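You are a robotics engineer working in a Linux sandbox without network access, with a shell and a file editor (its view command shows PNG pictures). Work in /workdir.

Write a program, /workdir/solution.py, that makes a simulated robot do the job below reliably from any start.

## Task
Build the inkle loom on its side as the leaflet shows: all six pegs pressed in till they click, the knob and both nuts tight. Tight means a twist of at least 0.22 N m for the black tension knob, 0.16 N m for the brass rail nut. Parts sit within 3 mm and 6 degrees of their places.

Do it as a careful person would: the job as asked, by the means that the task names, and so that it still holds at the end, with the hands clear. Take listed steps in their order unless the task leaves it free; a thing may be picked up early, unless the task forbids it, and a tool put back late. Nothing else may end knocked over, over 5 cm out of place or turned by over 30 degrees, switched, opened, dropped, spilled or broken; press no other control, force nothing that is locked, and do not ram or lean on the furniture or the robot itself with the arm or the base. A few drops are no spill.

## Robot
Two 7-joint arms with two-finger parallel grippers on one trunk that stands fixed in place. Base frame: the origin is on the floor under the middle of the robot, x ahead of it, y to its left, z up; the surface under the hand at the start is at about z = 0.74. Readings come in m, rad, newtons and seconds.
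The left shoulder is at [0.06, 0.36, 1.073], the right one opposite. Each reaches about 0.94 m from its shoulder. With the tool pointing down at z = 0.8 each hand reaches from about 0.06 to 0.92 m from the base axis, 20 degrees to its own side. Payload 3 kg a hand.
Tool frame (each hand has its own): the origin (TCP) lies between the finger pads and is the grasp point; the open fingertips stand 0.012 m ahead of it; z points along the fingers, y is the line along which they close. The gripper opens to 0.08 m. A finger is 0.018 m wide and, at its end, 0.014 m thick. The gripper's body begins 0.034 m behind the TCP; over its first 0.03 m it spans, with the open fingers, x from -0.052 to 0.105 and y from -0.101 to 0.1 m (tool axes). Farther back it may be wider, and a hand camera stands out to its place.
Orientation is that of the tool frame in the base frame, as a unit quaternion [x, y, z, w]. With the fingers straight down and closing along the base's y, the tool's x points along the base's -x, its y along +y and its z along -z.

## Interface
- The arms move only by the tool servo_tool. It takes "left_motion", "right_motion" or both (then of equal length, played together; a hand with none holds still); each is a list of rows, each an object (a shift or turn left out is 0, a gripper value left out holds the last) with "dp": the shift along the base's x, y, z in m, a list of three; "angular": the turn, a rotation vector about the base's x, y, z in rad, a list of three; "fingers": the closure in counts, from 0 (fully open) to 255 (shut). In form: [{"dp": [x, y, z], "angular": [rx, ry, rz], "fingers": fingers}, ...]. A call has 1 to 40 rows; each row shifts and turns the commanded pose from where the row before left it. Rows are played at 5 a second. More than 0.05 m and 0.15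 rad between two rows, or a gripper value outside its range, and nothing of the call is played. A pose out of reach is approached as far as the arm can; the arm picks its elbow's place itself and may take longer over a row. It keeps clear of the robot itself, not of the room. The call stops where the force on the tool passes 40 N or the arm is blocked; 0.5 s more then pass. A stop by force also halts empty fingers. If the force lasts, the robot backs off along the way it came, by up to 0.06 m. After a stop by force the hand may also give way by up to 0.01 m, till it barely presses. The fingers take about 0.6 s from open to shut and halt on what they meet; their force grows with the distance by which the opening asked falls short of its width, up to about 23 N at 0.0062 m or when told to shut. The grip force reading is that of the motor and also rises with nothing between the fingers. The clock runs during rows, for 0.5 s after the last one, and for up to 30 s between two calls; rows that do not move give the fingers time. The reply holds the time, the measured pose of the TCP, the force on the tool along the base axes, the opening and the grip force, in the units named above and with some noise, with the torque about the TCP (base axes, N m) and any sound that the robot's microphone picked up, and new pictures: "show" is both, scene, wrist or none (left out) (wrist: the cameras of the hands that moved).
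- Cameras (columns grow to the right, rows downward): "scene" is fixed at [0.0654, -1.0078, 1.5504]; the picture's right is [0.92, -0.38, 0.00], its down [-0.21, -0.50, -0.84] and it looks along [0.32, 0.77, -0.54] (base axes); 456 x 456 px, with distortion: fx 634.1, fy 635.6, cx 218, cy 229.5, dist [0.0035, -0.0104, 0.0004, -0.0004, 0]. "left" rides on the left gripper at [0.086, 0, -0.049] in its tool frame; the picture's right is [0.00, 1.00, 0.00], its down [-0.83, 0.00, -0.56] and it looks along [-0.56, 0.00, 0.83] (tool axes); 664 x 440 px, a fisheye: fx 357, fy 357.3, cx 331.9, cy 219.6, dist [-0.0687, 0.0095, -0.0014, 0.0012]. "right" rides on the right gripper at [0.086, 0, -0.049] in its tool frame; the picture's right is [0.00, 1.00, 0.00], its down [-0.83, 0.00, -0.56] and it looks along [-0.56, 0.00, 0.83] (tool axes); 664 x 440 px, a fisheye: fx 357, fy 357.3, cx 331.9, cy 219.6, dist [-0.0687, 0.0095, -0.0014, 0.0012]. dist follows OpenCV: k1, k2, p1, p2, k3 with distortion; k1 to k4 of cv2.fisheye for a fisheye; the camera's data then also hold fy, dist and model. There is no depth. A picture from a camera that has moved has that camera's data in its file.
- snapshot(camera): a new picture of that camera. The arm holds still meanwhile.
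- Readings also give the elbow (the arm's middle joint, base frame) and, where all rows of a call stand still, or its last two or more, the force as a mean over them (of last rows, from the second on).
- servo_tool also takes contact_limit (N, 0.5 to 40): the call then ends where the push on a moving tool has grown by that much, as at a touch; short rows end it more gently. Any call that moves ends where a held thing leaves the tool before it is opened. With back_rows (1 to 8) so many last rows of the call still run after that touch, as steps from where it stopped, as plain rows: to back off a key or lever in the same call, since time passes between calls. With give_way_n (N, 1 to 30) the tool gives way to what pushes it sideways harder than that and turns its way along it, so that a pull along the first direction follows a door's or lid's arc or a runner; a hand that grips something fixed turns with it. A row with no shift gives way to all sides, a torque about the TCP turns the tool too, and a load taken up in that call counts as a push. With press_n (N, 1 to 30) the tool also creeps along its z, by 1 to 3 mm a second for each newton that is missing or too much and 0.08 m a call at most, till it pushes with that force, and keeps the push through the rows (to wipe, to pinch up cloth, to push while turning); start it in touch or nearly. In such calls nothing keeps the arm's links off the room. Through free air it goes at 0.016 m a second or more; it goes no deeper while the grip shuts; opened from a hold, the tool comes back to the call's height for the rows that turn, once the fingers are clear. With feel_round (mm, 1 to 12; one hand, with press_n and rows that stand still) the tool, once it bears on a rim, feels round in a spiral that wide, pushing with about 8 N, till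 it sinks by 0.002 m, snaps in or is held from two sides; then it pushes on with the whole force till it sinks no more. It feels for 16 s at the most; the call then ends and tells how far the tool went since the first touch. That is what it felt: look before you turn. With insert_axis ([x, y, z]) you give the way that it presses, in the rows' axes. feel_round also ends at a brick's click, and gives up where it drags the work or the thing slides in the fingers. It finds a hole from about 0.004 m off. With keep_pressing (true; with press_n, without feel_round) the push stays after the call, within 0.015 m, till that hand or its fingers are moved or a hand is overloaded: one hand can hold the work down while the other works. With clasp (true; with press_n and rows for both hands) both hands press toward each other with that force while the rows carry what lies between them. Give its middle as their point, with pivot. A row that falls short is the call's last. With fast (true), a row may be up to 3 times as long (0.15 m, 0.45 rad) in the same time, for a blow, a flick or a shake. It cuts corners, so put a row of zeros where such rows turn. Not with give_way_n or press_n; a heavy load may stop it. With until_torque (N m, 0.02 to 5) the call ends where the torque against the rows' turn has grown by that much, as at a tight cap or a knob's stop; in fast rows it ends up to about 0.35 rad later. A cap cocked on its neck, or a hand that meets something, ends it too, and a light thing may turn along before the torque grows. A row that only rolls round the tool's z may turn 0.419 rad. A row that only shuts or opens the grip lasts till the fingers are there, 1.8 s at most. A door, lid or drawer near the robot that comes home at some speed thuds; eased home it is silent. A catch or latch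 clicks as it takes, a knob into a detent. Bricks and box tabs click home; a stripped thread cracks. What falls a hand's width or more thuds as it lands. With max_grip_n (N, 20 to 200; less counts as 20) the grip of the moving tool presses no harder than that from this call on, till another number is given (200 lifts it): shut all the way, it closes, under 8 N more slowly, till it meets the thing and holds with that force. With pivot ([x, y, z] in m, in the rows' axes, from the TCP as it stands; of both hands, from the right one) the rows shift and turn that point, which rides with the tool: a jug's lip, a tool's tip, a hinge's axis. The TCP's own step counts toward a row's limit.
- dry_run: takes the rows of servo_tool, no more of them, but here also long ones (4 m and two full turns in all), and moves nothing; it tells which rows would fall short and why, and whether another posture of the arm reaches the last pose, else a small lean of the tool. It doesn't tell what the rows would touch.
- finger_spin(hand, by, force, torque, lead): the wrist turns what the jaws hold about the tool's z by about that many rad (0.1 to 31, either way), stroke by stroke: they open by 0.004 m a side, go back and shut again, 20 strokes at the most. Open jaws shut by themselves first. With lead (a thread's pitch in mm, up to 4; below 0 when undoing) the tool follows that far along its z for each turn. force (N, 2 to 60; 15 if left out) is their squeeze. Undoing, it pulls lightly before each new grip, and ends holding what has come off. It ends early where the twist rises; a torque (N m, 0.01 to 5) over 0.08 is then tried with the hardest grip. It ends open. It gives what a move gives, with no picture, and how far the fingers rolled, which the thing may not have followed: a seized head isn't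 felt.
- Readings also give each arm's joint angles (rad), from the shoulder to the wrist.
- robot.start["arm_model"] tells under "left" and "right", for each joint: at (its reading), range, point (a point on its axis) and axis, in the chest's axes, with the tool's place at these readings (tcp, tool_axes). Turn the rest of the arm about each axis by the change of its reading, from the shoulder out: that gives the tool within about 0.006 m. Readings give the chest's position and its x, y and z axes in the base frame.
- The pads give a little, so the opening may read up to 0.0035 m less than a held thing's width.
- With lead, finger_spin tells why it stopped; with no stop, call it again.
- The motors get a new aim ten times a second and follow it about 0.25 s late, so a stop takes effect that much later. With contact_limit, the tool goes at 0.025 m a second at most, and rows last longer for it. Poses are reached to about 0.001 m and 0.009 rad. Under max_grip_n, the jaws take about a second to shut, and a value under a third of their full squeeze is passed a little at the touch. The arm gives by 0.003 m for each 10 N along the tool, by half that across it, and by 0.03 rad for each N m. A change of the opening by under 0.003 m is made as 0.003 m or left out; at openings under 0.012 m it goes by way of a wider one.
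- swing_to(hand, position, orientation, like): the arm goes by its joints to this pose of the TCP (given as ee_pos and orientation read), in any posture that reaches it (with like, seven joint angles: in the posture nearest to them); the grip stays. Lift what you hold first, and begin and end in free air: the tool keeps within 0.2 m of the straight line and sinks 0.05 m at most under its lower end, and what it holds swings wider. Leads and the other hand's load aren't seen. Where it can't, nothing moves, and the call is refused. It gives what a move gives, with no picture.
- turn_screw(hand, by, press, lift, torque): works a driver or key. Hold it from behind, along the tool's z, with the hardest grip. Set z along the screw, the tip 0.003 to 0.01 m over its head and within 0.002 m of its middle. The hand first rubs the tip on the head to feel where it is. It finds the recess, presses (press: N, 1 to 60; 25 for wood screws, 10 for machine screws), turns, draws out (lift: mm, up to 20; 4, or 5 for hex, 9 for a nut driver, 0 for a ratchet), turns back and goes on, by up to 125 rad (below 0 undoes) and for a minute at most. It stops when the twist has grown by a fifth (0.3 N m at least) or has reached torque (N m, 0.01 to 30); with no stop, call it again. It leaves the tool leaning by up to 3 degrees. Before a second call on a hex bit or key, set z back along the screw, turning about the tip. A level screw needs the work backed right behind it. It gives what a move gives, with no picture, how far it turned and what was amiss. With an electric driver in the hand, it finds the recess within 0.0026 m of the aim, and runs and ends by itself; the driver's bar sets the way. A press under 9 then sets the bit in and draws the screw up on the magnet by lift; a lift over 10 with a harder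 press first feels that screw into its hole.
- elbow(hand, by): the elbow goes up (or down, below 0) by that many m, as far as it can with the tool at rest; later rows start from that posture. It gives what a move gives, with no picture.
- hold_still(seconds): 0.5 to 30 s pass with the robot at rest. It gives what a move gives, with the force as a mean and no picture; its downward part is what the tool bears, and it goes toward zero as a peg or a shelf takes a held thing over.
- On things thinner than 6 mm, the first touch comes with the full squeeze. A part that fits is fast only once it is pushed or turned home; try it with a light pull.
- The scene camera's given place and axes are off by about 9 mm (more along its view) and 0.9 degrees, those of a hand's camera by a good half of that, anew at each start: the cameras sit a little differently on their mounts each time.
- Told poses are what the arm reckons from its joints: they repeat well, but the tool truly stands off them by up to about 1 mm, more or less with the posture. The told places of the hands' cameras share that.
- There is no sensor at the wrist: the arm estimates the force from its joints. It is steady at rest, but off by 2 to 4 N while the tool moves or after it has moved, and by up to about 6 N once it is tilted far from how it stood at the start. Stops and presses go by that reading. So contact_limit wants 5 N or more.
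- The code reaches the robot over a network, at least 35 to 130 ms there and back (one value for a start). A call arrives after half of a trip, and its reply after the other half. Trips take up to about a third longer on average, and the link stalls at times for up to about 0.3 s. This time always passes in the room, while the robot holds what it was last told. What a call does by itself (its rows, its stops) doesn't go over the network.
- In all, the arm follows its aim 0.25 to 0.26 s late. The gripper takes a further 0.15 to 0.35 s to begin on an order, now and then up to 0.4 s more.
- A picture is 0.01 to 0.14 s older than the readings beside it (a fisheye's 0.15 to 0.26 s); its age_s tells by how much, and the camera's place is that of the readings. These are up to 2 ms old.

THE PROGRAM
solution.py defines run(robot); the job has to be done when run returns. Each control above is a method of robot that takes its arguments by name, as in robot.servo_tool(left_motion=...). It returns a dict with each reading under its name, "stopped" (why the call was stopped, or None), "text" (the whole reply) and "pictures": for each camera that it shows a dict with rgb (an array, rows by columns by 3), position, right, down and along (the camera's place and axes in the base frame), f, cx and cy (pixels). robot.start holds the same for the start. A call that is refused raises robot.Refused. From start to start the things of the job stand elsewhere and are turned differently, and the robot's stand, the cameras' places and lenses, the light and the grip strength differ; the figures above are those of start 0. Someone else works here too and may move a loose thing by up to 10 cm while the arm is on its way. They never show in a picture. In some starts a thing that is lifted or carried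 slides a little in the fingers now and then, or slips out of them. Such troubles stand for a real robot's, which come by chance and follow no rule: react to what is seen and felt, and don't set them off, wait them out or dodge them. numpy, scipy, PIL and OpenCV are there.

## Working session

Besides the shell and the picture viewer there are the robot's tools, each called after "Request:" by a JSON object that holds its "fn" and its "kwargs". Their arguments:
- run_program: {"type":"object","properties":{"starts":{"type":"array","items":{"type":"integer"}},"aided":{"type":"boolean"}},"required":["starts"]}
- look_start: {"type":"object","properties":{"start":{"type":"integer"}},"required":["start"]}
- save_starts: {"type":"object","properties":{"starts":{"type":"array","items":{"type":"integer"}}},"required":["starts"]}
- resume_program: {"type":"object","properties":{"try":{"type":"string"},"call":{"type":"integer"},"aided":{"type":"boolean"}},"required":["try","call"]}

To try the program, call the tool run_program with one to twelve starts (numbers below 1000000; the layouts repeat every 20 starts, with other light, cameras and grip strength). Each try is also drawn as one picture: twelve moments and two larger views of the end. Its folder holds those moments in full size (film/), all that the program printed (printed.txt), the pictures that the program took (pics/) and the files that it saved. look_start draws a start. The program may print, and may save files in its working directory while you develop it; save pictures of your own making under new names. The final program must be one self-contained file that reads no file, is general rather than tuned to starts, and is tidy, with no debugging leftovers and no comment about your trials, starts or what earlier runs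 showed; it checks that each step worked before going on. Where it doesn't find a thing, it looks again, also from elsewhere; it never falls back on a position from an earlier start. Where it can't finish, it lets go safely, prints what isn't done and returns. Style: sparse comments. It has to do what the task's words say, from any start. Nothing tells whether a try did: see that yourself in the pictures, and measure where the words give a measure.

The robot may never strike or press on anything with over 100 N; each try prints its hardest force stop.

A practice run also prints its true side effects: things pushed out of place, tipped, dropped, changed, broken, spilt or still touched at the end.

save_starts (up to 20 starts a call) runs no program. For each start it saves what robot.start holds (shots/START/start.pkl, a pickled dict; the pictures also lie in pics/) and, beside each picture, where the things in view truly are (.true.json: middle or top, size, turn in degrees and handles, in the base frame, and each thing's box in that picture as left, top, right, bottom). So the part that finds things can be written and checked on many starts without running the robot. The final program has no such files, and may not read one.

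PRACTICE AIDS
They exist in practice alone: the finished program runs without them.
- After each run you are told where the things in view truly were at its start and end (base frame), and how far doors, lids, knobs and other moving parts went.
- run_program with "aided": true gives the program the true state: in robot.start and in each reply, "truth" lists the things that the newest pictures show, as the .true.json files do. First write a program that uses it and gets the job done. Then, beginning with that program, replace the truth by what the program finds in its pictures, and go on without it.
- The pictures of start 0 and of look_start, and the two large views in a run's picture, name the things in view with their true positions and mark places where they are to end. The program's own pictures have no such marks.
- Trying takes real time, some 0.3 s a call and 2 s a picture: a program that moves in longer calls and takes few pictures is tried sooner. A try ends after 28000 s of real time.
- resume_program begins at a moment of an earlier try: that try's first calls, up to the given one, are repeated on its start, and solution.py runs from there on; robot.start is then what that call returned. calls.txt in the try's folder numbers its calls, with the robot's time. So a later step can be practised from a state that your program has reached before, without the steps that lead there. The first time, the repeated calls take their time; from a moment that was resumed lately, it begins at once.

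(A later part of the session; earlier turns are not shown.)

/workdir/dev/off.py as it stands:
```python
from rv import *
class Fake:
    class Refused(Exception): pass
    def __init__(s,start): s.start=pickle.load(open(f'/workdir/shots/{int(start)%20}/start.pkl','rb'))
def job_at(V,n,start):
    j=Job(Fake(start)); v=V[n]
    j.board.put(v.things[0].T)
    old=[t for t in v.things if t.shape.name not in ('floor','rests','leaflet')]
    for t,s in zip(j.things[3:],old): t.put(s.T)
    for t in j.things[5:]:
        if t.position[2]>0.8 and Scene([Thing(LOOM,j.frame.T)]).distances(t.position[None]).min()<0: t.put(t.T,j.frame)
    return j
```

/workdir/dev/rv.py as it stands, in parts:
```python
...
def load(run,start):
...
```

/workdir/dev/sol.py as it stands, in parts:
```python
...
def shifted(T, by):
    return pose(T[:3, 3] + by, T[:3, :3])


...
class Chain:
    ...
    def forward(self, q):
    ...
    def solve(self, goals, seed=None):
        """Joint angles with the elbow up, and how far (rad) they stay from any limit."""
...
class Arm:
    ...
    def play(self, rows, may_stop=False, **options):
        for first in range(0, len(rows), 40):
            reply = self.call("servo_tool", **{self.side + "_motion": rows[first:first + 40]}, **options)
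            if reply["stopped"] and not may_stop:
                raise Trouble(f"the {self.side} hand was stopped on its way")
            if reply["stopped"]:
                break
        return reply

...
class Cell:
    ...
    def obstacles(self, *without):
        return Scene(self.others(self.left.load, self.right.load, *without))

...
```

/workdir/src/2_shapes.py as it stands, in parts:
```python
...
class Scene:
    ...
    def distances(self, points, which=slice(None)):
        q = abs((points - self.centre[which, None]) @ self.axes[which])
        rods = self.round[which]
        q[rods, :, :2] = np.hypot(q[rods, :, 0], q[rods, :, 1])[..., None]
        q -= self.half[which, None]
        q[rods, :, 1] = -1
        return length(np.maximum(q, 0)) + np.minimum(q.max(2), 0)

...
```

Request:
{"fn": "run_program", "kwargs": {"starts": [112,113,114,115,116,117,118,119,120,121,122,123], "aided": true}}

```text
start 112: the program ran to its end; ended at 1494 s after 906 calls; force stops 0; side effects: none; picture: runs/032_start112/film.png
truly, at the start (base frame, m): loom frame middle [0.555, -0.054, 0.812], turned 95.0 degrees; steel loom washer middle [0.425, -0.273, 0.758], turned -90.0 degrees; dark tension sleeve middle [0.63, -0.354, 0.785], turned -112.0 degrees; dark side rail middle [0.308, 0.172, 0.752], turned -89.0 degrees; warp peg middle [0.435, 0.302, 0.801], turned -90.0 degrees; warp peg middle [0.435, 0.247, 0.801], turned -90.0 degrees; warp peg middle [0.495, 0.302, 0.801], turned -90.0 degrees; warp peg middle [0.495, 0.247, 0.801], turned -90.0 degrees; warp peg middle [0.555, 0.302, 0.801], turned -90.0 degrees; warp peg middle [0.555, 0.247, 0.801], turned -90.0 degrees; black tension knob middle [0.495, -0.273, 0.758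], turned -90.0 degrees; brass rail nut middle [0.567, -0.323, 0.758], turned 81.0 degrees; brass rail nut middle [0.42, -0.319, 0.758], turned -96.0 degrees; warp peg holder middle [0.495, 0.274, 0.759], turned -90.0 degrees; green project board middle [0.485, -0.023, 0.748], turned -90.0 degrees; loom leaflet middle [0.837, -0.027, 0.873], turned -92.0 degrees
truly, at the end (base frame, m): loom frame middle [0.559, -0.06, 0.812], turned 91.0 degrees; steel loom washer middle [0.519, -0.186, 0.77], turned -108.0 degrees; dark side rail middle [0.63, -0.059, 0.855], turned -89.0 degrees; warp peg middle [0.629, 0.006, 0.803], turned -109.0 degrees; warp peg middle [0.63, -0.094, 0.803], turned -93.0 degrees; warp peg middle [0.546, 0.07, 0.803], turned -94.0 degrees; warp peg middle [0.483, 0.069, 0.803], turned -94.0 degrees; warp peg middle [0.485, -0.096, 0.803], turned -94.0 degrees; brass rail nut middle [0.627, 0.101, 0.869], turned 57.0 degrees; swift arm middle [0.58, 0.692, 0.748], turned -90.0 degrees; swift knob middle [0.69, 0.617, 0.757], turned -90.0 degrees; brass collar middle [0.69, 0.687, 0.746], turned -90.0 degrees; white glide washer middle [0.69, 0.767, 0.755], turned -90.0 degrees
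The loom is built.

start 113: the program ran to its end; ended at 2081 s after 1398 calls; force stops 0; side effects: none; picture: runs/032_start113/film.png
truly, at the start (base frame, m): loom frame middle [0.571, -0.023, 0.812], turned -90.0 degrees; steel loom washer middle [0.475, -0.273, 0.758], turned -90.0 degrees; dark tension sleeve middle [0.661, -0.294, 0.785], turned 80.0 degrees; dark side rail middle [0.405, -0.023, 0.763], turned -90.0 degrees; warp peg middle [0.485, 0.302, 0.801], turned -90.0 degrees; warp peg middle [0.485, 0.247, 0.801], turned -90.0 degrees; warp peg middle [0.545, 0.302, 0.801], turned -90.0 degrees; warp peg middle [0.545, 0.247, 0.801], turned -90.0 degrees; warp peg middle [0.605, 0.302, 0.801], turned -90.0 degrees; warp peg middle [0.605, 0.247, 0.801], turned -90.0 degrees; black tension knob middle [0.519, -0.406, 0.753], turned 28.0 degrees; brass rail nut middle [0.642, -0.417, 0.752], turned -174.0 degrees; brass rail nut middle [0.531, -0.345, 0.758], turned -132.0 degrees; warp peg holder middle [0.545, 0.274, 0.759], turned -90.0 degrees; green project board middle [0.535, -0.023, 0.748], turned -90.0 degrees; loom leaflet middle [0.873, 0.058, 0.873], turned -85.0 degrees
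truly, at the end (base frame, m): loom frame middle [0.56, -0.018, 0.812], turned -96.0 degrees; steel loom washer middle [0.614, 0.101, 0.77], turned -95.0 degrees; dark tension sleeve middle [0.613, 0.102, 0.807], turned 74.0 degrees; dark side rail middle [0.489, -0.011, 0.855], turned -96.0 degrees; warp peg middle [0.637, 0.009, 0.803], turned -96.0 degrees; warp peg middle [0.62, -0.155, 0.803], turned -96.0 degrees; warp peg middle [0.574, 0.016, 0.803], turned -115.0 degrees; warp peg middle [0.558, -0.149, 0.803], turned -96.0 degrees; warp peg middle [0.493, 0.024, 0.803], turned -96.0 degrees; warp peg middle [0.483, -0.076, 0.803], turned -111.0 degrees; black tension knob middle [0.614, 0.102, 0.85], turned 21.0 degrees; brass rail nut middle [0.473, -0.17, 0.869], turned -130.0 degrees; brass rail nut middle [0.505, 0.148, 0.869], turned -112.0 degrees; swift arm middle [0.63, 0.692, 0.748], turned -90.0 degrees
Trying again, as it found no way there; nothing moved.
Trying again, as the knob slipped out of the fingers.
Trying again, as the knob slipped out of the fingers.
Trying again, as the nut does not find its seat.
Trying again, as the nut slipped out of the fingers.
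The loom is built.

start 114: the program ran to its end; ended at 1703 s after 1029 calls; force stops 0; side effects: none; picture: runs/032_start114/film.png
truly, at the start (base frame, m): loom frame middle [0.623, -0.024, 0.812], turned -89.0 degrees; steel loom washer middle [0.533, -0.276, 0.758], turned -89.0 degrees; dark tension sleeve middle [0.718, -0.315, 0.785], turned 39.0 degrees; dark side rail middle [0.419, -0.264, 0.752], turned -89.0 degrees; warp peg middle [0.53, 0.299, 0.801], turned -89.0 degrees; warp peg middle [0.531, 0.244, 0.801], turned -89.0 degrees; warp peg middle [0.59, 0.3, 0.801], turned -89.0 degrees; warp peg middle [0.591, 0.245, 0.801], turned -89.0 degrees; warp peg middle [0.65, 0.301, 0.801], turned -89.0 degrees; warp peg middle [0.651, 0.246, 0.801], turned -89.0 degrees; black tension knob middle [0.649, -0.294, 0.758], turned 103.0 degrees; brass rail nut middle [0.578, -0.37, 0.758], turned -145.0 degrees; brass rail nut middle [0.695, -0.417, 0.752], turned -175.0 degrees; warp peg holder middle [0.591, 0.273, 0.759], turned -89.0 degrees; green project board middle [0.587, -0.025, 0.748], turned -89.0 degrees
truly, at the end (base frame, m): loom frame middle [0.614, -0.031, 0.812], turned -91.0 degrees; steel loom washer middle [0.66, 0.093, 0.77], turned 15.0 degrees; dark tension sleeve middle [0.659, 0.092, 0.807], turned 36.0 degrees; dark side rail middle [0.544, -0.029, 0.855], turned -92.0 degrees; warp peg middle [0.689, 0.002, 0.803], turned -90.0 degrees; warp peg middle [0.685, -0.163, 0.803], turned -92.0 degrees; warp peg middle [0.622, -0.161, 0.803], turned -92.0 degrees; warp peg middle [0.544, 0.006, 0.802], turned -92.0 degrees; warp peg middle [0.626, 0.004, 0.803], turned -92.0 degrees; black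 tension knob middle [0.66, 0.093, 0.85], turned 73.0 degrees; brass rail nut middle [0.548, 0.131, 0.869], turned -167.0 degrees; brass rail nut middle [0.539, -0.189, 0.869], turned -3.0 degrees; swift arm middle [0.68, 0.692, 0.748], turned -90.0 degrees
Trying again, as the fingers missed the washer.
Trying again, as the washer slipped out of the fingers.
The loom is built.

start 115: the program ran to its end; ended at 1622 s after 993 calls; force stops 0; side effects: none; picture: runs/032_start115/film.png
truly, at the start (base frame, m): loom frame middle [0.475, 0.066, 0.812], turned -89.0 degrees; steel loom washer middle [0.385, -0.186, 0.758], turned -89.0 degrees; dark tension sleeve middle [0.352, 0.055, 0.785], turned 93.0 degrees; dark side rail middle [0.288, 0.103, 0.763], turned -92.0 degrees; warp peg middle [0.381, 0.389, 0.801], turned -89.0 degrees; warp peg middle [0.383, 0.334, 0.801], turned -89.0 degrees; warp peg middle [0.441, 0.39, 0.801], turned -89.0 degrees; warp peg middle [0.443, 0.335, 0.801], turned -89.0 degrees; warp peg middle [0.501, 0.392, 0.801], turned -89.0 degrees; warp peg middle [0.503, 0.337, 0.801], turned -89.0 degrees; black tension knob middle [0.483, -0.244, 0.758], turned 156.0 degrees; brass rail nut middle [0.48, -0.298, 0.758], turned -76.0 degrees; brass rail nut middle [0.54, -0.285, 0.758], turned 102.0 degrees; green project board middle [0.439, 0.065, 0.748], turned -89.0 degrees; warp peg holder middle [0.442, 0.363, 0.759], turned -89.0 degrees; loom leaflet middle [0.741, -0.029, 0.873], turned -92.0 degrees
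truly, at the end (base frame, m): loom frame middle [0.451, 0.074, 0.812], turned -93.0 degrees; steel loom washer middle [0.5, 0.196, 0.77], turned -94.0 degrees; dark tension sleeve middle [0.499, 0.196, 0.807], turned 88.0 degrees; dark side rail middle [0.379, 0.078, 0.855], turned -93.0 degrees; warp peg middle [0.527, 0.104, 0.803], turned -93.0 degrees; warp peg middle [0.517, -0.061, 0.803], turned -94.0 degrees; warp peg middle [0.464, 0.108, 0.803], turned -94.0 degrees; warp peg middle [0.454, -0.057, 0.803], turned -93.0 degrees; warp peg middle [0.382, 0.113, 0.803], turned -110.0 degrees; warp peg middle [0.376, 0.013, 0.803], turned -93.0 degrees; black tension knob middle [0.5, 0.196, 0.85], turned -167.0 degrees; brass rail nut middle [0.37, -0.082, 0.869], turned -78.0 degrees; warp peg holder middle [0.442, 0.363, 0.759], turned -89.0 degrees
The loom is built.

start 116: the program ran to its end; ended at 1550 s after 916 calls; force stops 0; side effects: none; picture: runs/032_start116/film.png
truly, at the start (base frame, m): loom frame middle [0.656, -0.002, 0.812], turned 81.0 degrees; steel loom washer middle [0.525, -0.273, 0.758], turned -90.0 degrees; dark tension sleeve middle [0.585, -0.338, 0.785], turned 107.0 degrees; dark side rail middle [0.468, 0.26, 0.758], turned 94.0 degrees; warp peg middle [0.535, 0.302, 0.801], turned -90.0 degrees; warp peg middle [0.535, 0.247, 0.801], turned -90.0 degrees; warp peg middle [0.595, 0.302, 0.801], turned -90.0 degrees; warp peg middle [0.595, 0.247, 0.801], turned -90.0 degrees; warp peg middle [0.655, 0.302, 0.801], turned -90.0 degrees; warp peg middle [0.655, 0.247, 0.801], turned -90.0 degrees; black tension knob middle [0.516, -0.372, 0.758], turned -70.0 degrees; brass rail nut middle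 [0.638, -0.365, 0.758], turned -56.0 degrees; brass rail nut middle [0.663, -0.416, 0.748], turned -116.0 degrees; warp peg holder middle [0.595, 0.274, 0.759], turned -90.0 degrees; green project board middle [0.585, -0.023, 0.748], turned -90.0 degrees
truly, at the end (base frame, m): loom frame middle [0.654, -0.013, 0.812], turned 77.0 degrees; steel loom washer middle [0.586, -0.126, 0.77], turned -93.0 degrees; dark tension sleeve middle [0.585, -0.126, 0.807], turned 103.0 degrees; dark side rail middle [0.723, -0.029, 0.855], turned 77.0 degrees; warp peg middle [0.635, -0.045, 0.803], turned -94.0 degrees; warp peg middle [0.715, -0.063, 0.802], turned -94.0 degrees; warp peg middle [0.574, -0.031, 0.803], turned -93.0 degrees; warp peg middle [0.737, 0.035, 0.803], turned -93.0 degrees; warp peg middle [0.61, 0.13, 0.803], turned -94.0 degrees; warp peg middle [0.672, 0.116, 0.803], turned -94.0 degrees; black tension knob middle [0.585, -0.126, 0.85], turned -83.0 degrees; brass rail nut middle [0.758, 0.127, 0.869], turned 128.0 degrees; swift arm middle [0.68, 0.692, 0.748], turned -90.0 degrees
The loom is built.

start 117: the program ran to its end; ended at 1452 s after 895 calls; force stops 0; side effects: none; picture: runs/032_start117/film.png
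truly, at the start (base frame, m): loom frame middle [0.517, -0.04, 0.812], turned -92.0 degrees; steel loom washer middle [0.412, -0.287, 0.758], turned -92.0 degrees; dark tension sleeve middle [0.499, -0.254, 0.785], turned 103.0 degrees; dark side rail middle [0.351, -0.035, 0.763], turned -92.0 degrees; warp peg middle [0.441, 0.287, 0.801], turned -92.0 degrees; warp peg middle [0.44, 0.232, 0.801], turned -92.0 degrees; warp peg middle [0.501, 0.285, 0.801], turned -92.0 degrees; warp peg middle [0.5, 0.23, 0.801], turned -92.0 degrees; warp peg middle [0.561, 0.283, 0.801], turned -92.0 degrees; warp peg middle [0.559, 0.228, 0.801], turned -92.0 degrees; black tension knob middle [0.421, -0.373, 0.758], turned -180.0 degrees; brass rail nut middle [0.606, -0.263, 0.758], turned 146.0 degrees; brass rail nut middle [0.572, -0.385, 0.758], turned 148.0 degrees; warp peg holder middle [0.5, 0.258, 0.759], turned -92.0 degrees; green project board middle [0.481, -0.039, 0.748], turned -92.0 degrees; loom leaflet middle [0.827, 0.058, 0.873], turned -99.0 degrees
truly, at the end (base frame, m): loom frame middle [0.503, -0.045, 0.812], turned -96.0 degrees; steel loom washer middle [0.557, 0.075, 0.77], turned -95.0 degrees; dark tension sleeve middle [0.556, 0.076, 0.807], turned 145.0 degrees; dark side rail middle [0.431, -0.038, 0.855], turned -96.0 degrees; warp peg middle [0.58, -0.017, 0.803], turned -95.0 degrees; warp peg middle [0.564, -0.181, 0.803], turned -95.0 degrees; warp peg middle [0.517, -0.011, 0.803], turned -96.0 degrees; warp peg middle [0.501, -0.175, 0.803], turned -95.0 degrees; warp peg middle [0.436, -0.003, 0.803], turned -109.0 degrees; warp peg middle [0.426, -0.103, 0.802], turned -95.0 degrees; black tension knob middle [0.557, 0.075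, 0.85], turned 165.0 degrees; brass rail nut middle [0.416, -0.197, 0.869], turned 120.0 degrees; brass rail nut middle [0.448, 0.121, 0.869], turned 123.0 degrees; swift arm middle [0.58, 0.692, 0.748], turned -90.0 degrees; swift knob middle [0.69, 0.617, 0.757], turned -90.0 degrees; brass collar middle [0.69, 0.687, 0.746], turned -90.0 degrees
The loom is built.

start 118: the program ran to its end; ended at 1625 s after 953 calls; force stops 0; side effects: none; picture: runs/032_start118/film.png
truly, at the start (base frame, m): loom frame middle [0.518, -0.08, 0.812], turned -92.0 degrees; steel loom washer middle [0.412, -0.326, 0.758], turned -92.0 degrees; dark tension sleeve middle [0.59, -0.312, 0.785], turned -54.0 degrees; dark side rail middle [0.352, -0.073, 0.763], turned -92.0 degrees; warp peg middle [0.444, 0.248, 0.801], turned -92.0 degrees; warp peg middle [0.442, 0.193, 0.801], turned -92.0 degrees; warp peg middle [0.504, 0.246, 0.801], turned -92.0 degrees; warp peg middle [0.502, 0.191, 0.801], turned -92.0 degrees; warp peg middle [0.564, 0.244, 0.801], turned -92.0 degrees; warp peg middle [0.562, 0.189, 0.801], turned -92.0 degrees; black tension knob middle [0.567, -0.464, 0.753], turned -77.0 degrees; brass rail nut middle [0.5, -0.335, 0.758], turned -16.0 degrees; brass rail nut middle [0.479, -0.426, 0.758], turned -163.0 degrees; warp peg holder middle [0.503, 0.219, 0.759], turned -92.0 degrees; green project board middle [0.482, -0.078, 0.748], turned -92.0 degrees; loom leaflet middle [0.786, 0.019, 0.873], turned -91.0 degrees
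truly, at the end (base frame, m): loom frame middle [0.515, -0.084, 0.812], turned -94.0 degrees; steel loom washer middle [0.566, 0.038, 0.77], turned -94.0 degrees; dark tension sleeve middle [0.565, 0.037, 0.807], turned -56.0 degrees; dark side rail middle [0.444, -0.079, 0.855], turned -94.0 degrees; warp peg middle [0.591, -0.054, 0.803], turned -93.0 degrees; warp peg middle [0.58, -0.218, 0.803], turned -78.0 degrees; warp peg middle [0.528, -0.05, 0.803], turned -94.0 degrees; warp peg middle [0.517, -0.214, 0.803], turned -94.0 degrees; warp peg middle [0.446, -0.044, 0.803], turned -95.0 degrees; warp peg middle [0.44, -0.144, 0.803], turned -108.0 degrees; black tension knob middle [0.565, 0.038, 0.85], turned -10.0 degrees; brass rail nut middle [0.455, 0.081, 0.869], turned -36.0 degrees; brass rail nut middle [0.433, -0.238, 0.869], turned 177.0 degrees; swift arm middle [0.58, 0.642, 0.748], turned -90.0 degrees
The loom is built.

start 119: the program ran to its end; ended at 1801 s after 1055 calls; force stops 0; side effects: none; picture: runs/032_start119/film.png
truly, at the start (base frame, m): loom frame middle [0.521, -0.023, 0.812], turned -90.0 degrees; steel loom washer middle [0.425, -0.273, 0.758], turned -90.0 degrees; dark tension sleeve middle [0.487, -0.285, 0.785], turned -76.0 degrees; dark side rail middle [0.361, -0.047, 0.763], turned 81.0 degrees; warp peg middle [0.435, 0.302, 0.801], turned -90.0 degrees; warp peg middle [0.435, 0.247, 0.801], turned -90.0 degrees; warp peg middle [0.495, 0.302, 0.801], turned -90.0 degrees; warp peg middle [0.495, 0.247, 0.801], turned -90.0 degrees; warp peg middle [0.555, 0.302, 0.801], turned -90.0 degrees; warp peg middle [0.555, 0.247, 0.801], turned -90.0 degrees; black tension knob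 middle [0.596, -0.416, 0.748], turned -179.0 degrees; brass rail nut middle [0.416, -0.426, 0.748], turned -146.0 degrees; brass rail nut middle [0.576, -0.356, 0.758], turned -154.0 degrees; loom leaflet middle [0.806, -0.146, 0.873], turned -82.0 degrees; warp peg holder middle [0.495, 0.275, 0.759], turned -90.0 degrees; green project board middle [0.485, -0.023, 0.748], turned -90.0 degrees
truly, at the end (base frame, m): loom frame middle [0.504, -0.017, 0.812], turned -96.0 degrees; steel loom washer middle [0.559, 0.104, 0.77], turned -97.0 degrees; dark tension sleeve middle [0.56, 0.104, 0.807], turned -82.0 degrees; dark side rail middle [0.433, -0.009, 0.855], turned 84.0 degrees; warp peg middle [0.582, 0.011, 0.803], turned -96.0 degrees; warp peg middle [0.565, -0.153, 0.803], turned -95.0 degrees; warp peg middle [0.519, 0.017, 0.804], turned -96.0 degrees; warp peg middle [0.502, -0.147, 0.803], turned -95.0 degrees; black tension knob middle [0.559, 0.103, 0.85], turned 146.0 degrees; swift arm middle [0.58, 0.692, 0.748], turned -90.0 degrees; swift knob middle [0.69, 0.617, 0.757], turned -90.0 degrees; brass collar middle [0.69, 0.687, 0.746], turned -90.0 degrees; white glide washer middle [0.69, 0.767, 0.755], turned -90.0 degrees
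Trying again, as there is no room to set the nut down.
The loom is built.

start 120: the program ran to its end; ended at 1487 s after 901 calls; force stops 0; side effects: none; picture: runs/032_start120/film.png
truly, at the start (base frame, m): loom frame middle [0.542, 0.001, 0.812], turned 90.0 degrees; steel loom washer middle [0.473, -0.293, 0.758], turned -90.0 degrees; dark tension sleeve middle [0.619, -0.256, 0.785], turned 100.0 degrees; dark side rail middle [0.403, -0.043, 0.763], turned -90.0 degrees; warp peg middle [0.483, 0.282, 0.801], turned -90.0 degrees; warp peg middle [0.483, 0.227, 0.801], turned -90.0 degrees; warp peg middle [0.543, 0.282, 0.801], turned -90.0 degrees; warp peg middle [0.543, 0.227, 0.801], turned -90.0 degrees; warp peg middle [0.603, 0.282, 0.801], turned -90.0 degrees; warp peg middle [0.603, 0.227, 0.801], turned -90.0 degrees; black tension knob middle [0.48, -0.378, 0.758], turned -90.0 degrees; brass rail nut middle [0.549, -0.395, 0.758], turned -108.0 degrees; brass rail nut middle [0.657, -0.328, 0.758], turned -97.0 degrees; green project board middle [0.533, -0.043, 0.748], turned -90.0 degrees; warp peg holder middle [0.543, 0.254, 0.759], turned -90.0 degrees; loom leaflet middle [0.863, 0.049, 0.873], turned -86.0 degrees
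truly, at the end (base frame, m): loom frame middle [0.538, -0.01, 0.812], turned 84.0 degrees; steel loom washer middle [0.483, -0.129, 0.77], turned -98.0 degrees; dark tension sleeve middle [0.482, -0.13, 0.807], turned 93.0 degrees; dark side rail middle [0.608, -0.017, 0.855], turned -96.0 degrees; warp peg middle [0.523, -0.043, 0.804], turned -97.0 degrees; warp peg middle [0.604, -0.052, 0.803], turned -97.0 degrees; warp peg middle [0.541, 0.121, 0.803], turned -97.0 degrees; warp peg middle [0.616, 0.047, 0.803], turned -97.0 degrees; warp peg middle [0.479, 0.128, 0.803], turned -96.0 degrees; warp peg middle [0.46, -0.036, 0.803], turned -127.0 degrees; black tension knob middle [0.482, -0.129, 0.85], turned -121.0 degrees; brass rail nut middle [0.591, -0.177, 0.869], turned -134.0 degrees; brass rail nut middle [0.626, 0.141, 0.869], turned -121.0 degrees; swift arm middle [0.63, 0.692, 0.748], turned -90.0 degrees
The loom is built.

start 121: the program ran to its end; ended at 1525 s after 893 calls; force stops 0; side effects: none; picture: runs/032_start121/film.png
truly, at the start (base frame, m): loom frame middle [0.595, 0.075, 0.812], turned -90.0 degrees; steel loom washer middle [0.5, -0.175, 0.758], turned -90.0 degrees; dark tension sleeve middle [0.479, -0.28, 0.785], turned -62.0 degrees; dark side rail middle [0.429, 0.074, 0.763], turned -90.0 degrees; warp peg middle [0.509, 0.4, 0.801], turned -90.0 degrees; warp peg middle [0.509, 0.345, 0.801], turned -90.0 degrees; warp peg middle [0.569, 0.4, 0.801], turned -90.0 degrees; warp peg middle [0.569, 0.345, 0.801], turned -90.0 degrees; warp peg middle [0.629, 0.4, 0.801], turned -90.0 degrees; warp peg middle [0.629, 0.345, 0.801], turned -90.0 degrees; black tension knob middle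 [0.638, -0.161, 0.758], turned 97.0 degrees; brass rail nut middle [0.662, -0.227, 0.758], turned 104.0 degrees; brass rail nut middle [0.627, -0.294, 0.758], turned -168.0 degrees; warp peg holder middle [0.569, 0.372, 0.759], turned -90.0 degrees; green project board middle [0.559, 0.075, 0.748], turned -90.0 degrees
truly, at the end (base frame, m): loom frame middle [0.59, 0.076, 0.812], turned -91.0 degrees; steel loom washer middle [0.635, 0.2, 0.77], turned -91.0 degrees; dark tension sleeve middle [0.635, 0.201, 0.807], turned -64.0 degrees; dark side rail middle [0.519, 0.078, 0.855], turned -91.0 degrees; warp peg middle [0.665, 0.109, 0.803], turned -91.0 degrees; warp peg middle [0.662, -0.055, 0.803], turned -92.0 degrees; warp peg middle [0.518, 0.013, 0.803], turned -76.0 degrees; warp peg middle [0.599, -0.054, 0.803], turned -92.0 degrees; warp peg middle [0.52, 0.113, 0.803], turned -91.0 degrees; warp peg middle [0.602, 0.111, 0.803], turned -91.0 degrees; black tension knob middle [0.635, 0.2, 0.85], turned 71.0 degrees; brass rail nut middle [0.523, 0.238, 0.869], turned 82.0 degrees; brass rail nut middle [0.516, -0.082, 0.869], turned 170.0 degrees; swift arm middle [0.63, 0.792, 0.748], turned -90.0 degrees; warp peg holder middle [0.569, 0.372, 0.759], turned -90.0 degrees
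The loom is built.

start 122: the program ran to its end; ended at 2156 s after 1322 calls; force stops 0; side effects: none; picture: runs/032_start122/film.png
truly, at the start (base frame, m): loom frame middle [0.492, 0.011, 0.812], turned -78.0 degrees; steel loom washer middle [0.375, -0.223, 0.758], turned -90.0 degrees; dark tension sleeve middle [0.396, -0.336, 0.785], turned -175.0 degrees; dark side rail middle [0.272, 0.159, 0.76], turned 95.0 degrees; warp peg middle [0.385, 0.352, 0.801], turned -90.0 degrees; warp peg middle [0.385, 0.297, 0.801], turned -90.0 degrees; warp peg middle [0.445, 0.352, 0.801], turned -90.0 degrees; warp peg middle [0.445, 0.297, 0.801], turned -90.0 degrees; warp peg middle [0.505, 0.352, 0.801], turned -90.0 degrees; warp peg middle [0.505, 0.297, 0.801], turned -90.0 degrees; black tension knob middle [0.558, -0.295, 0.758], turned 124.0 degrees; brass rail nut middle [0.528, -0.37, 0.752], turned 3.0 degrees; brass rail nut middle [0.563, -0.224, 0.758], turned 22.0 degrees; warp peg holder middle [0.445, 0.325, 0.759], turned -90.0 degrees; loom leaflet middle [0.752, -0.083, 0.873], turned -91.0 degrees; green project board middle [0.435, 0.027, 0.748], turned -90.0 degrees
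truly, at the end (base frame, m): loom frame middle [0.481, 0.014, 0.812], turned -83.0 degrees; steel loom washer middle [0.507, 0.143, 0.77], turned -95.0 degrees; dark tension sleeve middle [0.507, 0.144, 0.807], turned 180.0 degrees; dark side rail middle [0.411, 0.005, 0.855], turned 97.0 degrees; warp peg middle [0.55, 0.058, 0.803], turned -125.0 degrees; warp peg middle [0.57, -0.106, 0.803], turned -95.0 degrees; warp peg middle [0.488, 0.05, 0.804], turned -95.0 degrees; warp peg middle [0.508, -0.114, 0.803], turned -95.0 degrees; warp peg middle [0.406, 0.04, 0.803], turned -109.0 degrees; warp peg middle [0.418, -0.059, 0.803], turned -95.0 degrees; black tension knob middle [0.507, 0.143, 0.85], turned 126.0 degrees; brass rail nut middle [0.43, -0.153, 0.869], turned -104.0 degrees; brass rail nut middle [0.391, 0.164, 0.869], turned -10.0 degrees; swift arm middle [0.53, 0.742, 0.748], turned -90.0 degrees; warp peg holder middle [0.445, 0.325, 0.759], turned -90.0 degrees
Trying again, as the sleeve is not in sight.
Trying again, as the sleeve is not in sight.
The loom is built.

start 123: the program ran to its end; ended at 2099 s after 1276 calls; force stops 0; side effects: none; picture: runs/032_start123/film.png
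truly, at the start (base frame, m): loom frame middle [0.468, 0.074, 0.812], turned -88.0 degrees; steel loom washer middle [0.379, -0.178, 0.758], turned -88.0 degrees; dark tension sleeve middle [0.567, -0.288, 0.785], turned -22.0 degrees; dark side rail middle [0.286, 0.138, 0.762], turned -99.0 degrees; warp peg middle [0.373, 0.397, 0.801], turned -88.0 degrees; warp peg middle [0.374, 0.342, 0.801], turned -88.0 degrees; warp peg middle [0.433, 0.398, 0.801], turned -88.0 degrees; warp peg middle [0.434, 0.343, 0.801], turned -88.0 degrees; warp peg middle [0.493, 0.4, 0.801], turned -88.0 degrees; warp peg middle [0.494, 0.345, 0.801], turned -88.0 degrees; black tension knob middle [0.501, -0.197, 0.758], turned -3.0 degrees; brass rail nut middle [0.385, -0.336, 0.748], turned 14.0 degrees; brass rail nut middle [0.397, -0.225, 0.758], turned -45.0 degrees; warp peg holder middle [0.434, 0.371, 0.759], turned -88.0 degrees; green project board middle [0.432, 0.073, 0.748], turned -88.0 degrees; swift knob middle [0.64, 0.717, 0.757], turned -90.0 degrees
truly, at the end (base frame, m): loom frame middle [0.464, 0.072, 0.812], turned -92.0 degrees; warp peg middle [0.534, -0.06, 0.803], turned -136.0 degrees; brass rail nut middle [0.57, -0.232, 0.761], turned -18.0 degrees
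Trying again, as the knob slipped out of the fingers.
Trying again, as the nut slipped out of the fingers.
Trying again, as the left hand was stopped on its way.
Trying again, as the left hand was stopped on its way.
Trying again, as the left hand was stopped on its way.
Trying again, as the left hand was stopped on its way.
Trying again, as the left hand was stopped on its way.
Trying again, as the left hand was stopped on its way.
Trying again, as the left hand was stopped on its way.
Trying again, as the left hand was stopped on its way.
Giving up, as the left hand was stopped on its way. Not done: nut.
```

```bash
cd /workdir; f=runs/032_start123/log.txt; n=$(grep -n "nut slipped" $f | head -1 | cut -d: -f1); tail -n +$((n-6)) $f | grep -v "^ *q \|gauge\|-> True\|recognise" | sed 's/servo_tool //; s/  */ /2g' | cut -c1-190 | head -70; grep -n "stopped on its way" -B2 $f | tail -12 | cut -c1-200
```

```text
  pick nut right yaw3.14 pitch-0.55 lean2.59 local[6. 0. 9.8] m-0.38 [#858 p103 t1445]
   fit nut q0.61 moved [ 0.1 -0.2 0.3] turn [0. 0. 0.] err[-0.5 0.4 0.1] tilt 180.0/180 p105
    #877 right [ 384.4 -335.5 756.5] F [0.0, -0.7, 3.0] Tz 0.11 w 0.0229 
    #878 right [ 384.3 -335.4 781.1] F [-3.6, 1.6, 0.3] Tz 0.18 w 0.0 stopped in row 5 (right hand): the held thing left the tool
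   TROUBLE the nut slipped out of the fingers [#878 p105]
recover nut (160, 0) [#878 p105 t1472]
 find_plate frame [#878 p105 t1472]
  match frame [#887 p106 t1489]
   fit frame q0.60 moved [ 0.3 0.5 -0. ] turn [-0. -0. 0.3] err[ 0.2 -0.6 -0.5] tilt 0.0/0 p106
screw_on nut (160, 0) [#887 p106 t1489]
 fetch nut (160, 0) [#887 p106 t1489]
  find nut [#887 p106 t1489]
   examine nut [#887 p106 t1489]
  pick nut right yaw3.14 pitch-0.55 lean2.59 local[6. 0. 9.8] m-0.38 [#901 p108 t1512]
   fit nut q0.63 moved [0. 0.1 0.4] turn [0. 0. 0.] err[-0.4 0.1 0.3] tilt 180.0/180 p110
    #921 right [ 384.7 -336.9 756.1] F [-0.3, 1.3, 2.3] Tz 0.09 w 0.0229 
  lay right (160, 0) [#922 p110 t1541]
   set_down right [#922 p110 t1541]
     #934 right [ 567.9 -232.7 767.3] F [0.4, -0.9, 4.1] Tz 0.13 w 0.0229 stopped in row 7 (right hand): touch
     #935 right [ 568.2 -232.7 767. ] F [0.7, -0.5, 3.8] Tz 0.15 w 0.0229 stopped in row 2 (right hand): touch
  find nut [#938 p110 t1581]
   examine nut [#938 p110 t1581]
  pick nut left yaw-3.13 pitch0.90 lean-0.09 local[-3.1 0. 2.5] m-0.16 [#950 p112 t1595]
   fit nut q0.74 moved [-0.6 -0.4 -0.4] turn [-0.2 0.1 -0.3] err[-0.5 -0.2 -0.6] tilt 56.4/57 p114
    #968 left [ 567.6 -238.3 808.2] F [1.5, 1.5, 0.7] Tz -0.15 w 0.0366 stopped in row 7 (left hand): the arm was blocked (forearm on somethin
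   TROUBLE the left hand was stopped on its way [#968 p114]
recover nut (160, 0) [#968 p114 t1625]
 find_plate frame [#968 p114 t1625]
  match frame [#974 p115 t1635]
   fit frame q0.59 moved [ 0.2 0.5 -0. ] turn [-0. -0. 0.3] err[-0.8 -0.6 -0.5] tilt 0.0/0 p115
screw_on nut (160, 0) [#974 p115 t1635]
 fetch nut (160, 0) [#974 p115 t1635]
  find nut [#974 p115 t1635]
   examine nut [#974 p115 t1635]
  pick nut left yaw-3.12 pitch0.90 lean-0.09 local[-3.1 0. 2.5] m-0.16 [#988 p117 t1653]
   fit nut q0.70 moved [-0.9 -0.9 -0.4] turn [-0.3 0. -0.4] err[-0.5 -0.6 -0.7] tilt 56.6/57 p119
    #1006 left [ 566.8 -240. 808.7] F [1.4, 0.6, -0.8] Tz 0.02 w 0.0366 stopped in row 7 (left hand): the arm was blocked (forearm on somethin
   TROUBLE the left hand was stopped on its way [#1006 p119]
recover nut (160, 0) [#1006 p119 t1681]
 find_plate frame [#1006 p119 t1681]
  match frame [#1012 p120 t1692]
   fit frame q0.58 moved [ 0.3 1.5 -0. ] turn [-0. -0. 0.3] err[-0.7 -0.7 -0.5] tilt 0.0/0 p120
screw_on nut (160, 0) [#1012 p120 t1692]
 fetch nut (160, 0) [#1012 p120 t1692]
  find nut [#1012 p120 t1692]
   examine nut [#1012 p120 t1692]
  pick nut left yaw-3.13 pitch0.90 lean-0.10 local[-3.1 0. 2.5] m-0.16 [#1026 p122 t1710]
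   fit nut q0.73 moved [-0.9 -0.8 -0.7] turn [-0. 0.6 -0.1] err[-0.6 -0.7 -0.8] tilt 56.9/57 p124
    #1044 left [ 567.9 -240.9 811. ] F [1.1, 0.0, 1.3] Tz -0.04 w 0.0366 stopped in row 7 (left hand): the arm was blocked (forearm on somethin
   TROUBLE the left hand was stopped on its way [#1044 p124]
recover nut (160, 0) [#1044 p124 t1740]
 find_plate frame [#1044 p124 t1740]
  match frame [#1050 p125 t1751]
   fit frame q0.58 moved [ 0.6 1.4 -0.1] turn [-0. -0. 0.4] err[-0.4 -0.5 -0.6] tilt 0.0/0 p125
screw_on nut (160, 0) [#1050 p125 t1751]
 fetch nut (160, 0) [#1050 p125 t1751]
  find nut [#1050 p125 t1751]
   examine nut [#1050 p125 t1751]
  pick nut left yaw-3.14 pitch0.90 lean-0.05 local[-3.1 0. 2.5] m-0.16 [#1064 p127 t1771]
   fit nut q0.71 moved [-1. -0.6 -0.3] turn [ 0.1 -1.8 0.2] err[-0.8 -0.4 -0.3] tilt 56.5/57 p129
    #1082 left [ 567.8 -239.3 814.5] F [1.4, 0.4, 0.7] Tz -0.27 w 0.0366 stopped in row 6 (left hand): the arm was blocked (forearm on somethin
   TROUBLE the left hand was stopped on its way [#1082 p129]
recover nut (160, 0) [#1082 p129 t1800]
 find_plate frame [#1082 p129 t1800]
  match frame [#1088 p130 t1811]
   fit frame q0.57 moved [ 0.5 1.5 -0.1] turn [-0. -0. 0.4] err[-0.6 -0.5 -0.6] tilt 0.0/0 p130
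screw_on nut (160, 0) [#1088 p130 t1811]
 fetch nut (160, 0) [#1088 p130 t1811]
  find nut [#1088 p130 t1811]
   examine nut [#1088 p130 t1811]
--
561-   q nut 0.78
562-    #1196 servo_tool left [ 567.4 -240.7  817.3] F [1.6, -0.1, -0.4] Tz -0.14 w 0.0366 stopped in row 5 (left hand): the arm was blocked (forearm on somethin
563:   TROUBLE the left hand was stopped on its way [#1196 p144]
--
578-   q nut 0.68
579-    #1234 servo_tool left [ 567.5 -240.   817.9] F [0.9, 1.0, 0.1] Tz -0.2 w 0.0366 stopped in row 5 (left hand): the arm was blocked (forearm on somethin
580:   TROUBLE the left hand was stopped on its way [#1234 p149]
--
595-   q nut 0.71
596-    #1272 servo_tool left [ 565.7 -241.8  817.9] F [2.3, 0.8, 0.8] Tz -0.27 w 0.0366 stopped in row 5 (left hand): the arm was blocked (forearm on somethin
597:   TROUBLE the left hand was stopped on its way [#1272 p154]
```

```bash
cd /workdir; grep -n "swing\|DRY" -A1 runs/032_*/log.txt | sed 's/  */ /2g' | cut -c1-260 | head -40; tail -5 runs/032_start123/calls.txt | cut -c1-300
```

```text
runs/032_start113/log.txt:272:   DRY right hand would fall short: row 19, 20, 21 (row 19: joint 1 at its end (1 is at the shoulder); short by 0.007 m and 0.035 rad; another posture of the arm reaches the last pose)
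runs/032_start113/log.txt:273:  swing [#606 p63 t696]
runs/032_start113/log.txt-274-recover knob (-125, 113) [#606 p63 t696]
1272 2088.0 s servo_tool
1273 2089.9 s servo_tool
1274 2090.0 s dry_run
1275 2097.7 s servo_tool
1276 2098.5 s servo_tool
```

```bash
cd /workdir; ls runs/032_start123 runs/032_start123/film; grep -n "blocked" runs/032_start123/printed.txt | head; sed -n '/^ *pick nut left yaw-3.13 pitch0.90 lean-0.09/,$p' runs/032_start113/log.txt | head -3; grep -l "blocked" runs/*/log.txt; grep -h "blocked" runs/*/log.txt | cut -c1-160 | sort | uniq | head -20
```

```text
runs/032_start123:
calls.txt
film
film.png
log.txt
pics
printed.txt
solution.py
views.pkl

runs/032_start123/film:
00_0s.png
01_49s.png
02_108s.png
03_172s.png
04_267s.png
05_411s.png
06_629s.png
07_806s.png
08_1024s.png
09_1356s.png
10_1756s.png
11_2099s.png
runs/032_start123/log.txt
    #1006 servo_tool left [ 566.8 -240.   808.7] F [1.4, 0.6, -0.8] Tz 0.02 w 0.0366 stopped in row 7 (left hand): the arm was blocked (forearm on somethin
    #1044 servo_tool left [ 567.9 -240.9  811. ] F [1.1, 0.0, 1.3] Tz -0.04 w 0.0366 stopped in row 7 (left hand): the arm was blocked (forearm on somethin
    #1082 servo_tool left [ 567.8 -239.3  814.5] F [1.4, 0.4, 0.7] Tz -0.27 w 0.0366 stopped in row 6 (left hand): the arm was blocked (forearm on somethin
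    #1120 servo_tool left [ 567.8 -241.2  813.4] F [0.7, 0.8, 1.8] Tz -0.41 w 0.0366 stopped in row 6 (left hand): the arm was blocked (forearm on somethin
    #1158 servo_tool left [ 567.2 -240.6  815.7] F [1.6, 0.6, -0.2] Tz -0.18 w 0.0366 stopped in row 6 (left hand): the arm was blocked (forearm on somethin
    #1196 servo_tool left [ 567.4 -240.7  817.3] F [1.6, -0.1, -0.4] Tz -0.14 w 0.0366 stopped in row 5 (left hand): the arm was blocked (forearm on somethin
    #1234 servo_tool left [ 567.5 -240.   817.9] F [0.9, 1.0, 0.1] Tz -0.2 w 0.0366 stopped in row 5 (left hand): the arm was blocked (forearm on somethin
    #1272 servo_tool left [ 565.7 -241.8  817.9] F [2.3, 0.8, 0.8] Tz -0.27 w 0.0366 stopped in row 5 (left hand): the arm was blocked (forearm on somethin
    #968 servo_tool left [ 567.6 -238.3  808.2] F [1.5, 1.5, 0.7] Tz -0.15 w 0.0366 stopped in row 7 (left hand): the arm was blocked (forearm on somethin
```

View /workdir/runs/032_start123/film.png

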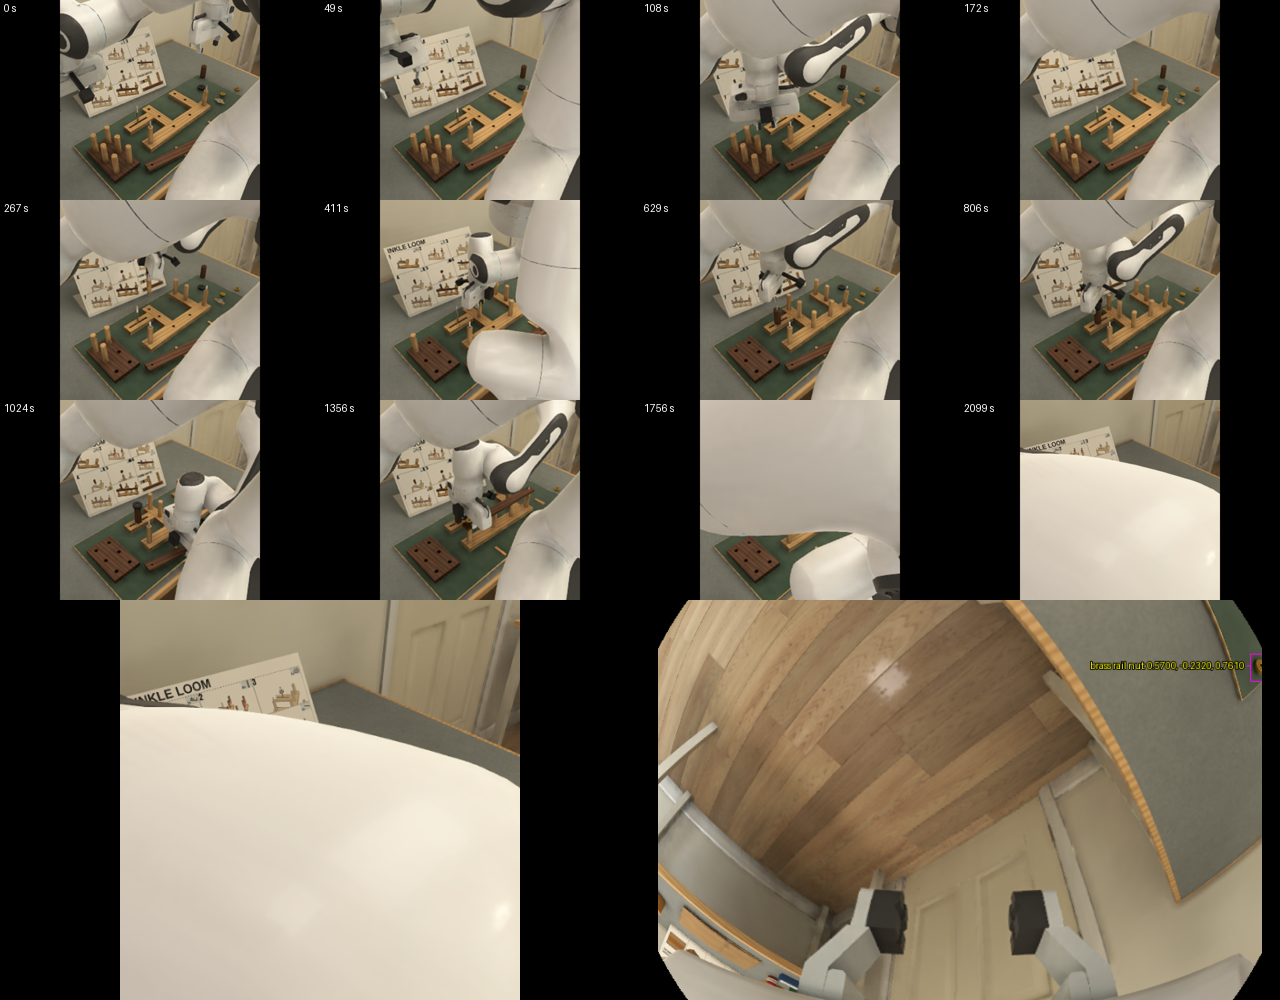

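```bash
cd /workdir/dev; cat > t23.py <<'EOF'
from off import *
np.set_printoptions(precision=3,suppress=True,linewidth=200)
V=load(32,123); j=job_at(V,114,123); a=j.left
T=V[114].fingers.T; print(T)
goal=shifted(T,np.array([0.5676,-0.2383,0.8082])-T[:3,3])
q,room=a.chain.solve([goal]); print(q,room)
_,axes,pts=a.chain.forward(q); print(pts[0]); print(axes[0])
print(a.chain.low,a.chain.high)
sc=j.obstacles()
for u in np.linspace(0,1,9):
    p=pts[0,3]*(1-u)+pts[0,5]*u; d=sc.distances(p[None])[:,0]; print(u,p,d.min().round(3),sc.centre[d.argmin()])
for t in j.things[3:]: print(t.shape.name,t.position)
EOF
python3 t23.py; ls ../runs/032_start123/pics | tail -3
```

```text
[[ 0.623  0.015  0.782  0.568]
 [ 0.01  -1.     0.011 -0.233]
 [ 0.782  0.001 -0.623  0.821]
 [ 0.     0.     0.     1.   ]]
[[ 1.02   0.984 -0.094  1.373 -1.295  0.673 -1.11 ]] [0.744]
[[ 0.06   0.36   1.073]
 [ 0.06   0.36   1.073]
 [ 0.198  0.136  1.248]
 [ 0.228  0.101  1.18 ]
 [ 0.429 -0.161  0.968]
 [ 0.429 -0.161  0.968]
 [ 0.489 -0.239  0.87 ]]
[[ 0.     0.    -1.   ]
 [ 0.852  0.524  0.   ]
 [-0.436  0.709 -0.554]
 [ 0.821  0.566  0.078]
 [-0.447  0.552  0.704]
 [ 0.565 -0.435  0.701]
 [-0.782 -0.011  0.623]]
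[-2.862 -1.728 -2.862  0.105 -2.862 -0.576 -3.648] [2.862 1.728 2.862 3.037 2.862 3.124 2.077]
0.0 [0.228 0.101 1.18 ] 0.352 [0.392 0.073 0.855]
0.125 [0.253 0.068 1.153] 0.317 [0.392 0.073 0.855]
0.25 [0.278 0.036 1.127] 0.283 [0.392 0.073 0.855]
0.375 [0.303 0.003 1.1  ] 0.249 [0.392 0.073 0.855]
0.5 [ 0.328 -0.03   1.074] 0.216 [ 0.388 -0.087  0.861]
0.625 [ 0.354 -0.063  1.047] 0.179 [ 0.388 -0.087  0.861]
0.75 [ 0.379 -0.096  1.021] 0.148 [ 0.388 -0.087  0.861]
0.875 [ 0.404 -0.129  0.994] 0.128 [ 0.388 -0.087  0.861]
1.0 [ 0.429 -0.161  0.968] 0.122 [0.392 0.073 0.855]
frame [0.392 0.073 0.769]
holder [0.433 0.37  0.767]
rail [0.392 0.073 0.855]
washer [0.509 0.194 0.77 ]
sleeve [0.509 0.194 0.807]
knob [0.509 0.194 0.853]
nut [0.397 0.232 0.872]
nut [ 0.568 -0.233  0.762]
peg [ 0.533 -0.062  0.849]
peg [ 0.47  -0.06   0.849]
peg [0.538 0.103 0.849]
peg [0.39  0.008 0.849]
peg [0.475 0.105 0.849]
peg [0.393 0.107 0.849]
972_right.png
979_right.json
979_right.png
```

```bash
cd /workdir; sed -n 965,970p runs/032_start123/calls.txt; cat > solution.py <<'EOF'
def run(robot):
    print(robot.start['text'])
    print({k:v for k,v in robot.start.items() if 'joint' in k or 'elbow' in k})
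EOF
```

```text
965 1622.5 s servo_tool
966 1623.7 s hold_still
967 1623.8 s snapshot
968 1625.7 s servo_tool
969 1627.5 s servo_tool
970 1627.6 s dry_run
```

Request:
{"fn": "resume_program", "kwargs": {"try": "032_start123", "call": 968, "aided": true}}

```text
start 123: the program ran to its end; ended at 1626 s after 0 calls; force stops 0; side effects: none; picture: runs/033_start123/film.png
truly, at the start (base frame, m): loom frame middle [0.468, 0.074, 0.812], turned -88.0 degrees; steel loom washer middle [0.379, -0.178, 0.758], turned -88.0 degrees; dark tension sleeve middle [0.567, -0.288, 0.785], turned -22.0 degrees; dark side rail middle [0.286, 0.138, 0.762], turned -99.0 degrees; warp peg middle [0.373, 0.397, 0.801], turned -88.0 degrees; warp peg middle [0.374, 0.342, 0.801], turned -88.0 degrees; warp peg middle [0.433, 0.398, 0.801], turned -88.0 degrees; warp peg middle [0.434, 0.343, 0.801], turned -88.0 degrees; warp peg middle [0.493, 0.4, 0.801], turned -88.0 degrees; warp peg middle [0.494, 0.345, 0.801], turned -88.0 degrees; black tension knob middle [0.501, -0.197, 0.758], turned -3.0 degrees; brass rail nut middle [0.385, -0.336, 0.748], turned 14.0 degrees; brass rail nut middle [0.397, -0.225, 0.758], turned -45.0 degrees; warp peg holder middle [0.434, 0.371, 0.759], turned -88.0 degrees; green project board middle [0.432, 0.073, 0.748], turned -88.0 degrees; swift knob middle [0.64, 0.717, 0.757], turned -90.0 degrees
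truly, at the end (base frame, m): loom frame middle [0.464, 0.071, 0.812], turned -92.0 degrees; steel loom washer middle [0.51, 0.195, 0.77], turned -91.0 degrees; dark tension sleeve middle [0.508, 0.195, 0.807], turned -25.0 degrees; dark side rail middle [0.393, 0.073, 0.855], turned -92.0 degrees; warp peg middle [0.539, 0.104, 0.803], turned -92.0 degrees; warp peg middle [0.534, -0.061, 0.803], turned -136.0 degrees; warp peg middle [0.476, 0.106, 0.803], turned -91.0 degrees; warp peg middle [0.471, -0.059, 0.803], turned -92.0 degrees; warp peg middle [0.394, 0.108, 0.803], turned -106.0 degrees; warp peg middle [0.391, 0.008, 0.803], turned -91.0 degrees; black tension knob middle [0.509, 0.195, 0.85], turned -30.0 degrees; brass rail nut middle [0.57, -0.233, 0.761], turned -18.0 degrees; brass rail nut middle [0.397, 0.233, 0.869], turned -67.0 degrees; green project board middle [0.432, 0.073, 0.748], turned -88.0 degrees; loom leaflet middle [0.765, 0.1, 0.873], turned -96.0 degrees
t: 1625.7
left_ee_pos: [0.5675, -0.2382, 0.8081]
left_orientation: [0.899, 0.008, 0.438, 0.004]
left_wrist_force: [1.5, 1.5, 0.7]
left_torque: [-0.36, 0.41, -0.15]
left_width: 0.0366
left_finger_force: 0.1
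left_joint angles: [0.922, 0.979, 0.045, 1.375, -1.429, 0.733, -1.063]
left_elbow: [0.243, 0.1119, 1.181]
right_ee_pos: [0.3603, -0.6397, 1.0302]
right_orientation: [0.343, 0.939, -0.001, -0.002]
right_wrist_force: [-0.4, 1.1, -0.3]
right_torque: [0.03, -0.19, 0.17]
right_width: 0.0366
right_finger_force: 0.1
right_joint angles: [-0.257, -0.41, -0.478, 2.562, -0.23, 0.963, 0.133]
right_elbow: [-0.006, -0.3819, 1.392]
left joints allow a turn about the tool's z of: [2.443, -3.142]
the left forearm leant on something, up to 37 N
chest position: [0.0001, -0.0001, 1.073]
chest axes: [[1.0, 0.0, 0.0], [0.0, 1.0, 0.0001], [0.0, -0.0001, 1.0]]
hardest press of base, trunk or arm so far: 31 N
stops so far: 1
stopped in row 7 (left hand): the arm was blocked (forearm on something outside); the commanded pose is now the measured one
{'left_joint angles': [0.922, 0.979, 0.045, 1.375, -1.429, 0.733, -1.063], 'left_elbow': [0.243, 0.1119, 1.181], 'right_joint angles': [-0.257, -0.41, -0.478, 2.562, -0.23, 0.963, 0.133], 'right_elbow': [-0.006, -0.3819, 1.392], "left joints allow a turn about the tool's z of": [2.443, -3.142]}
```

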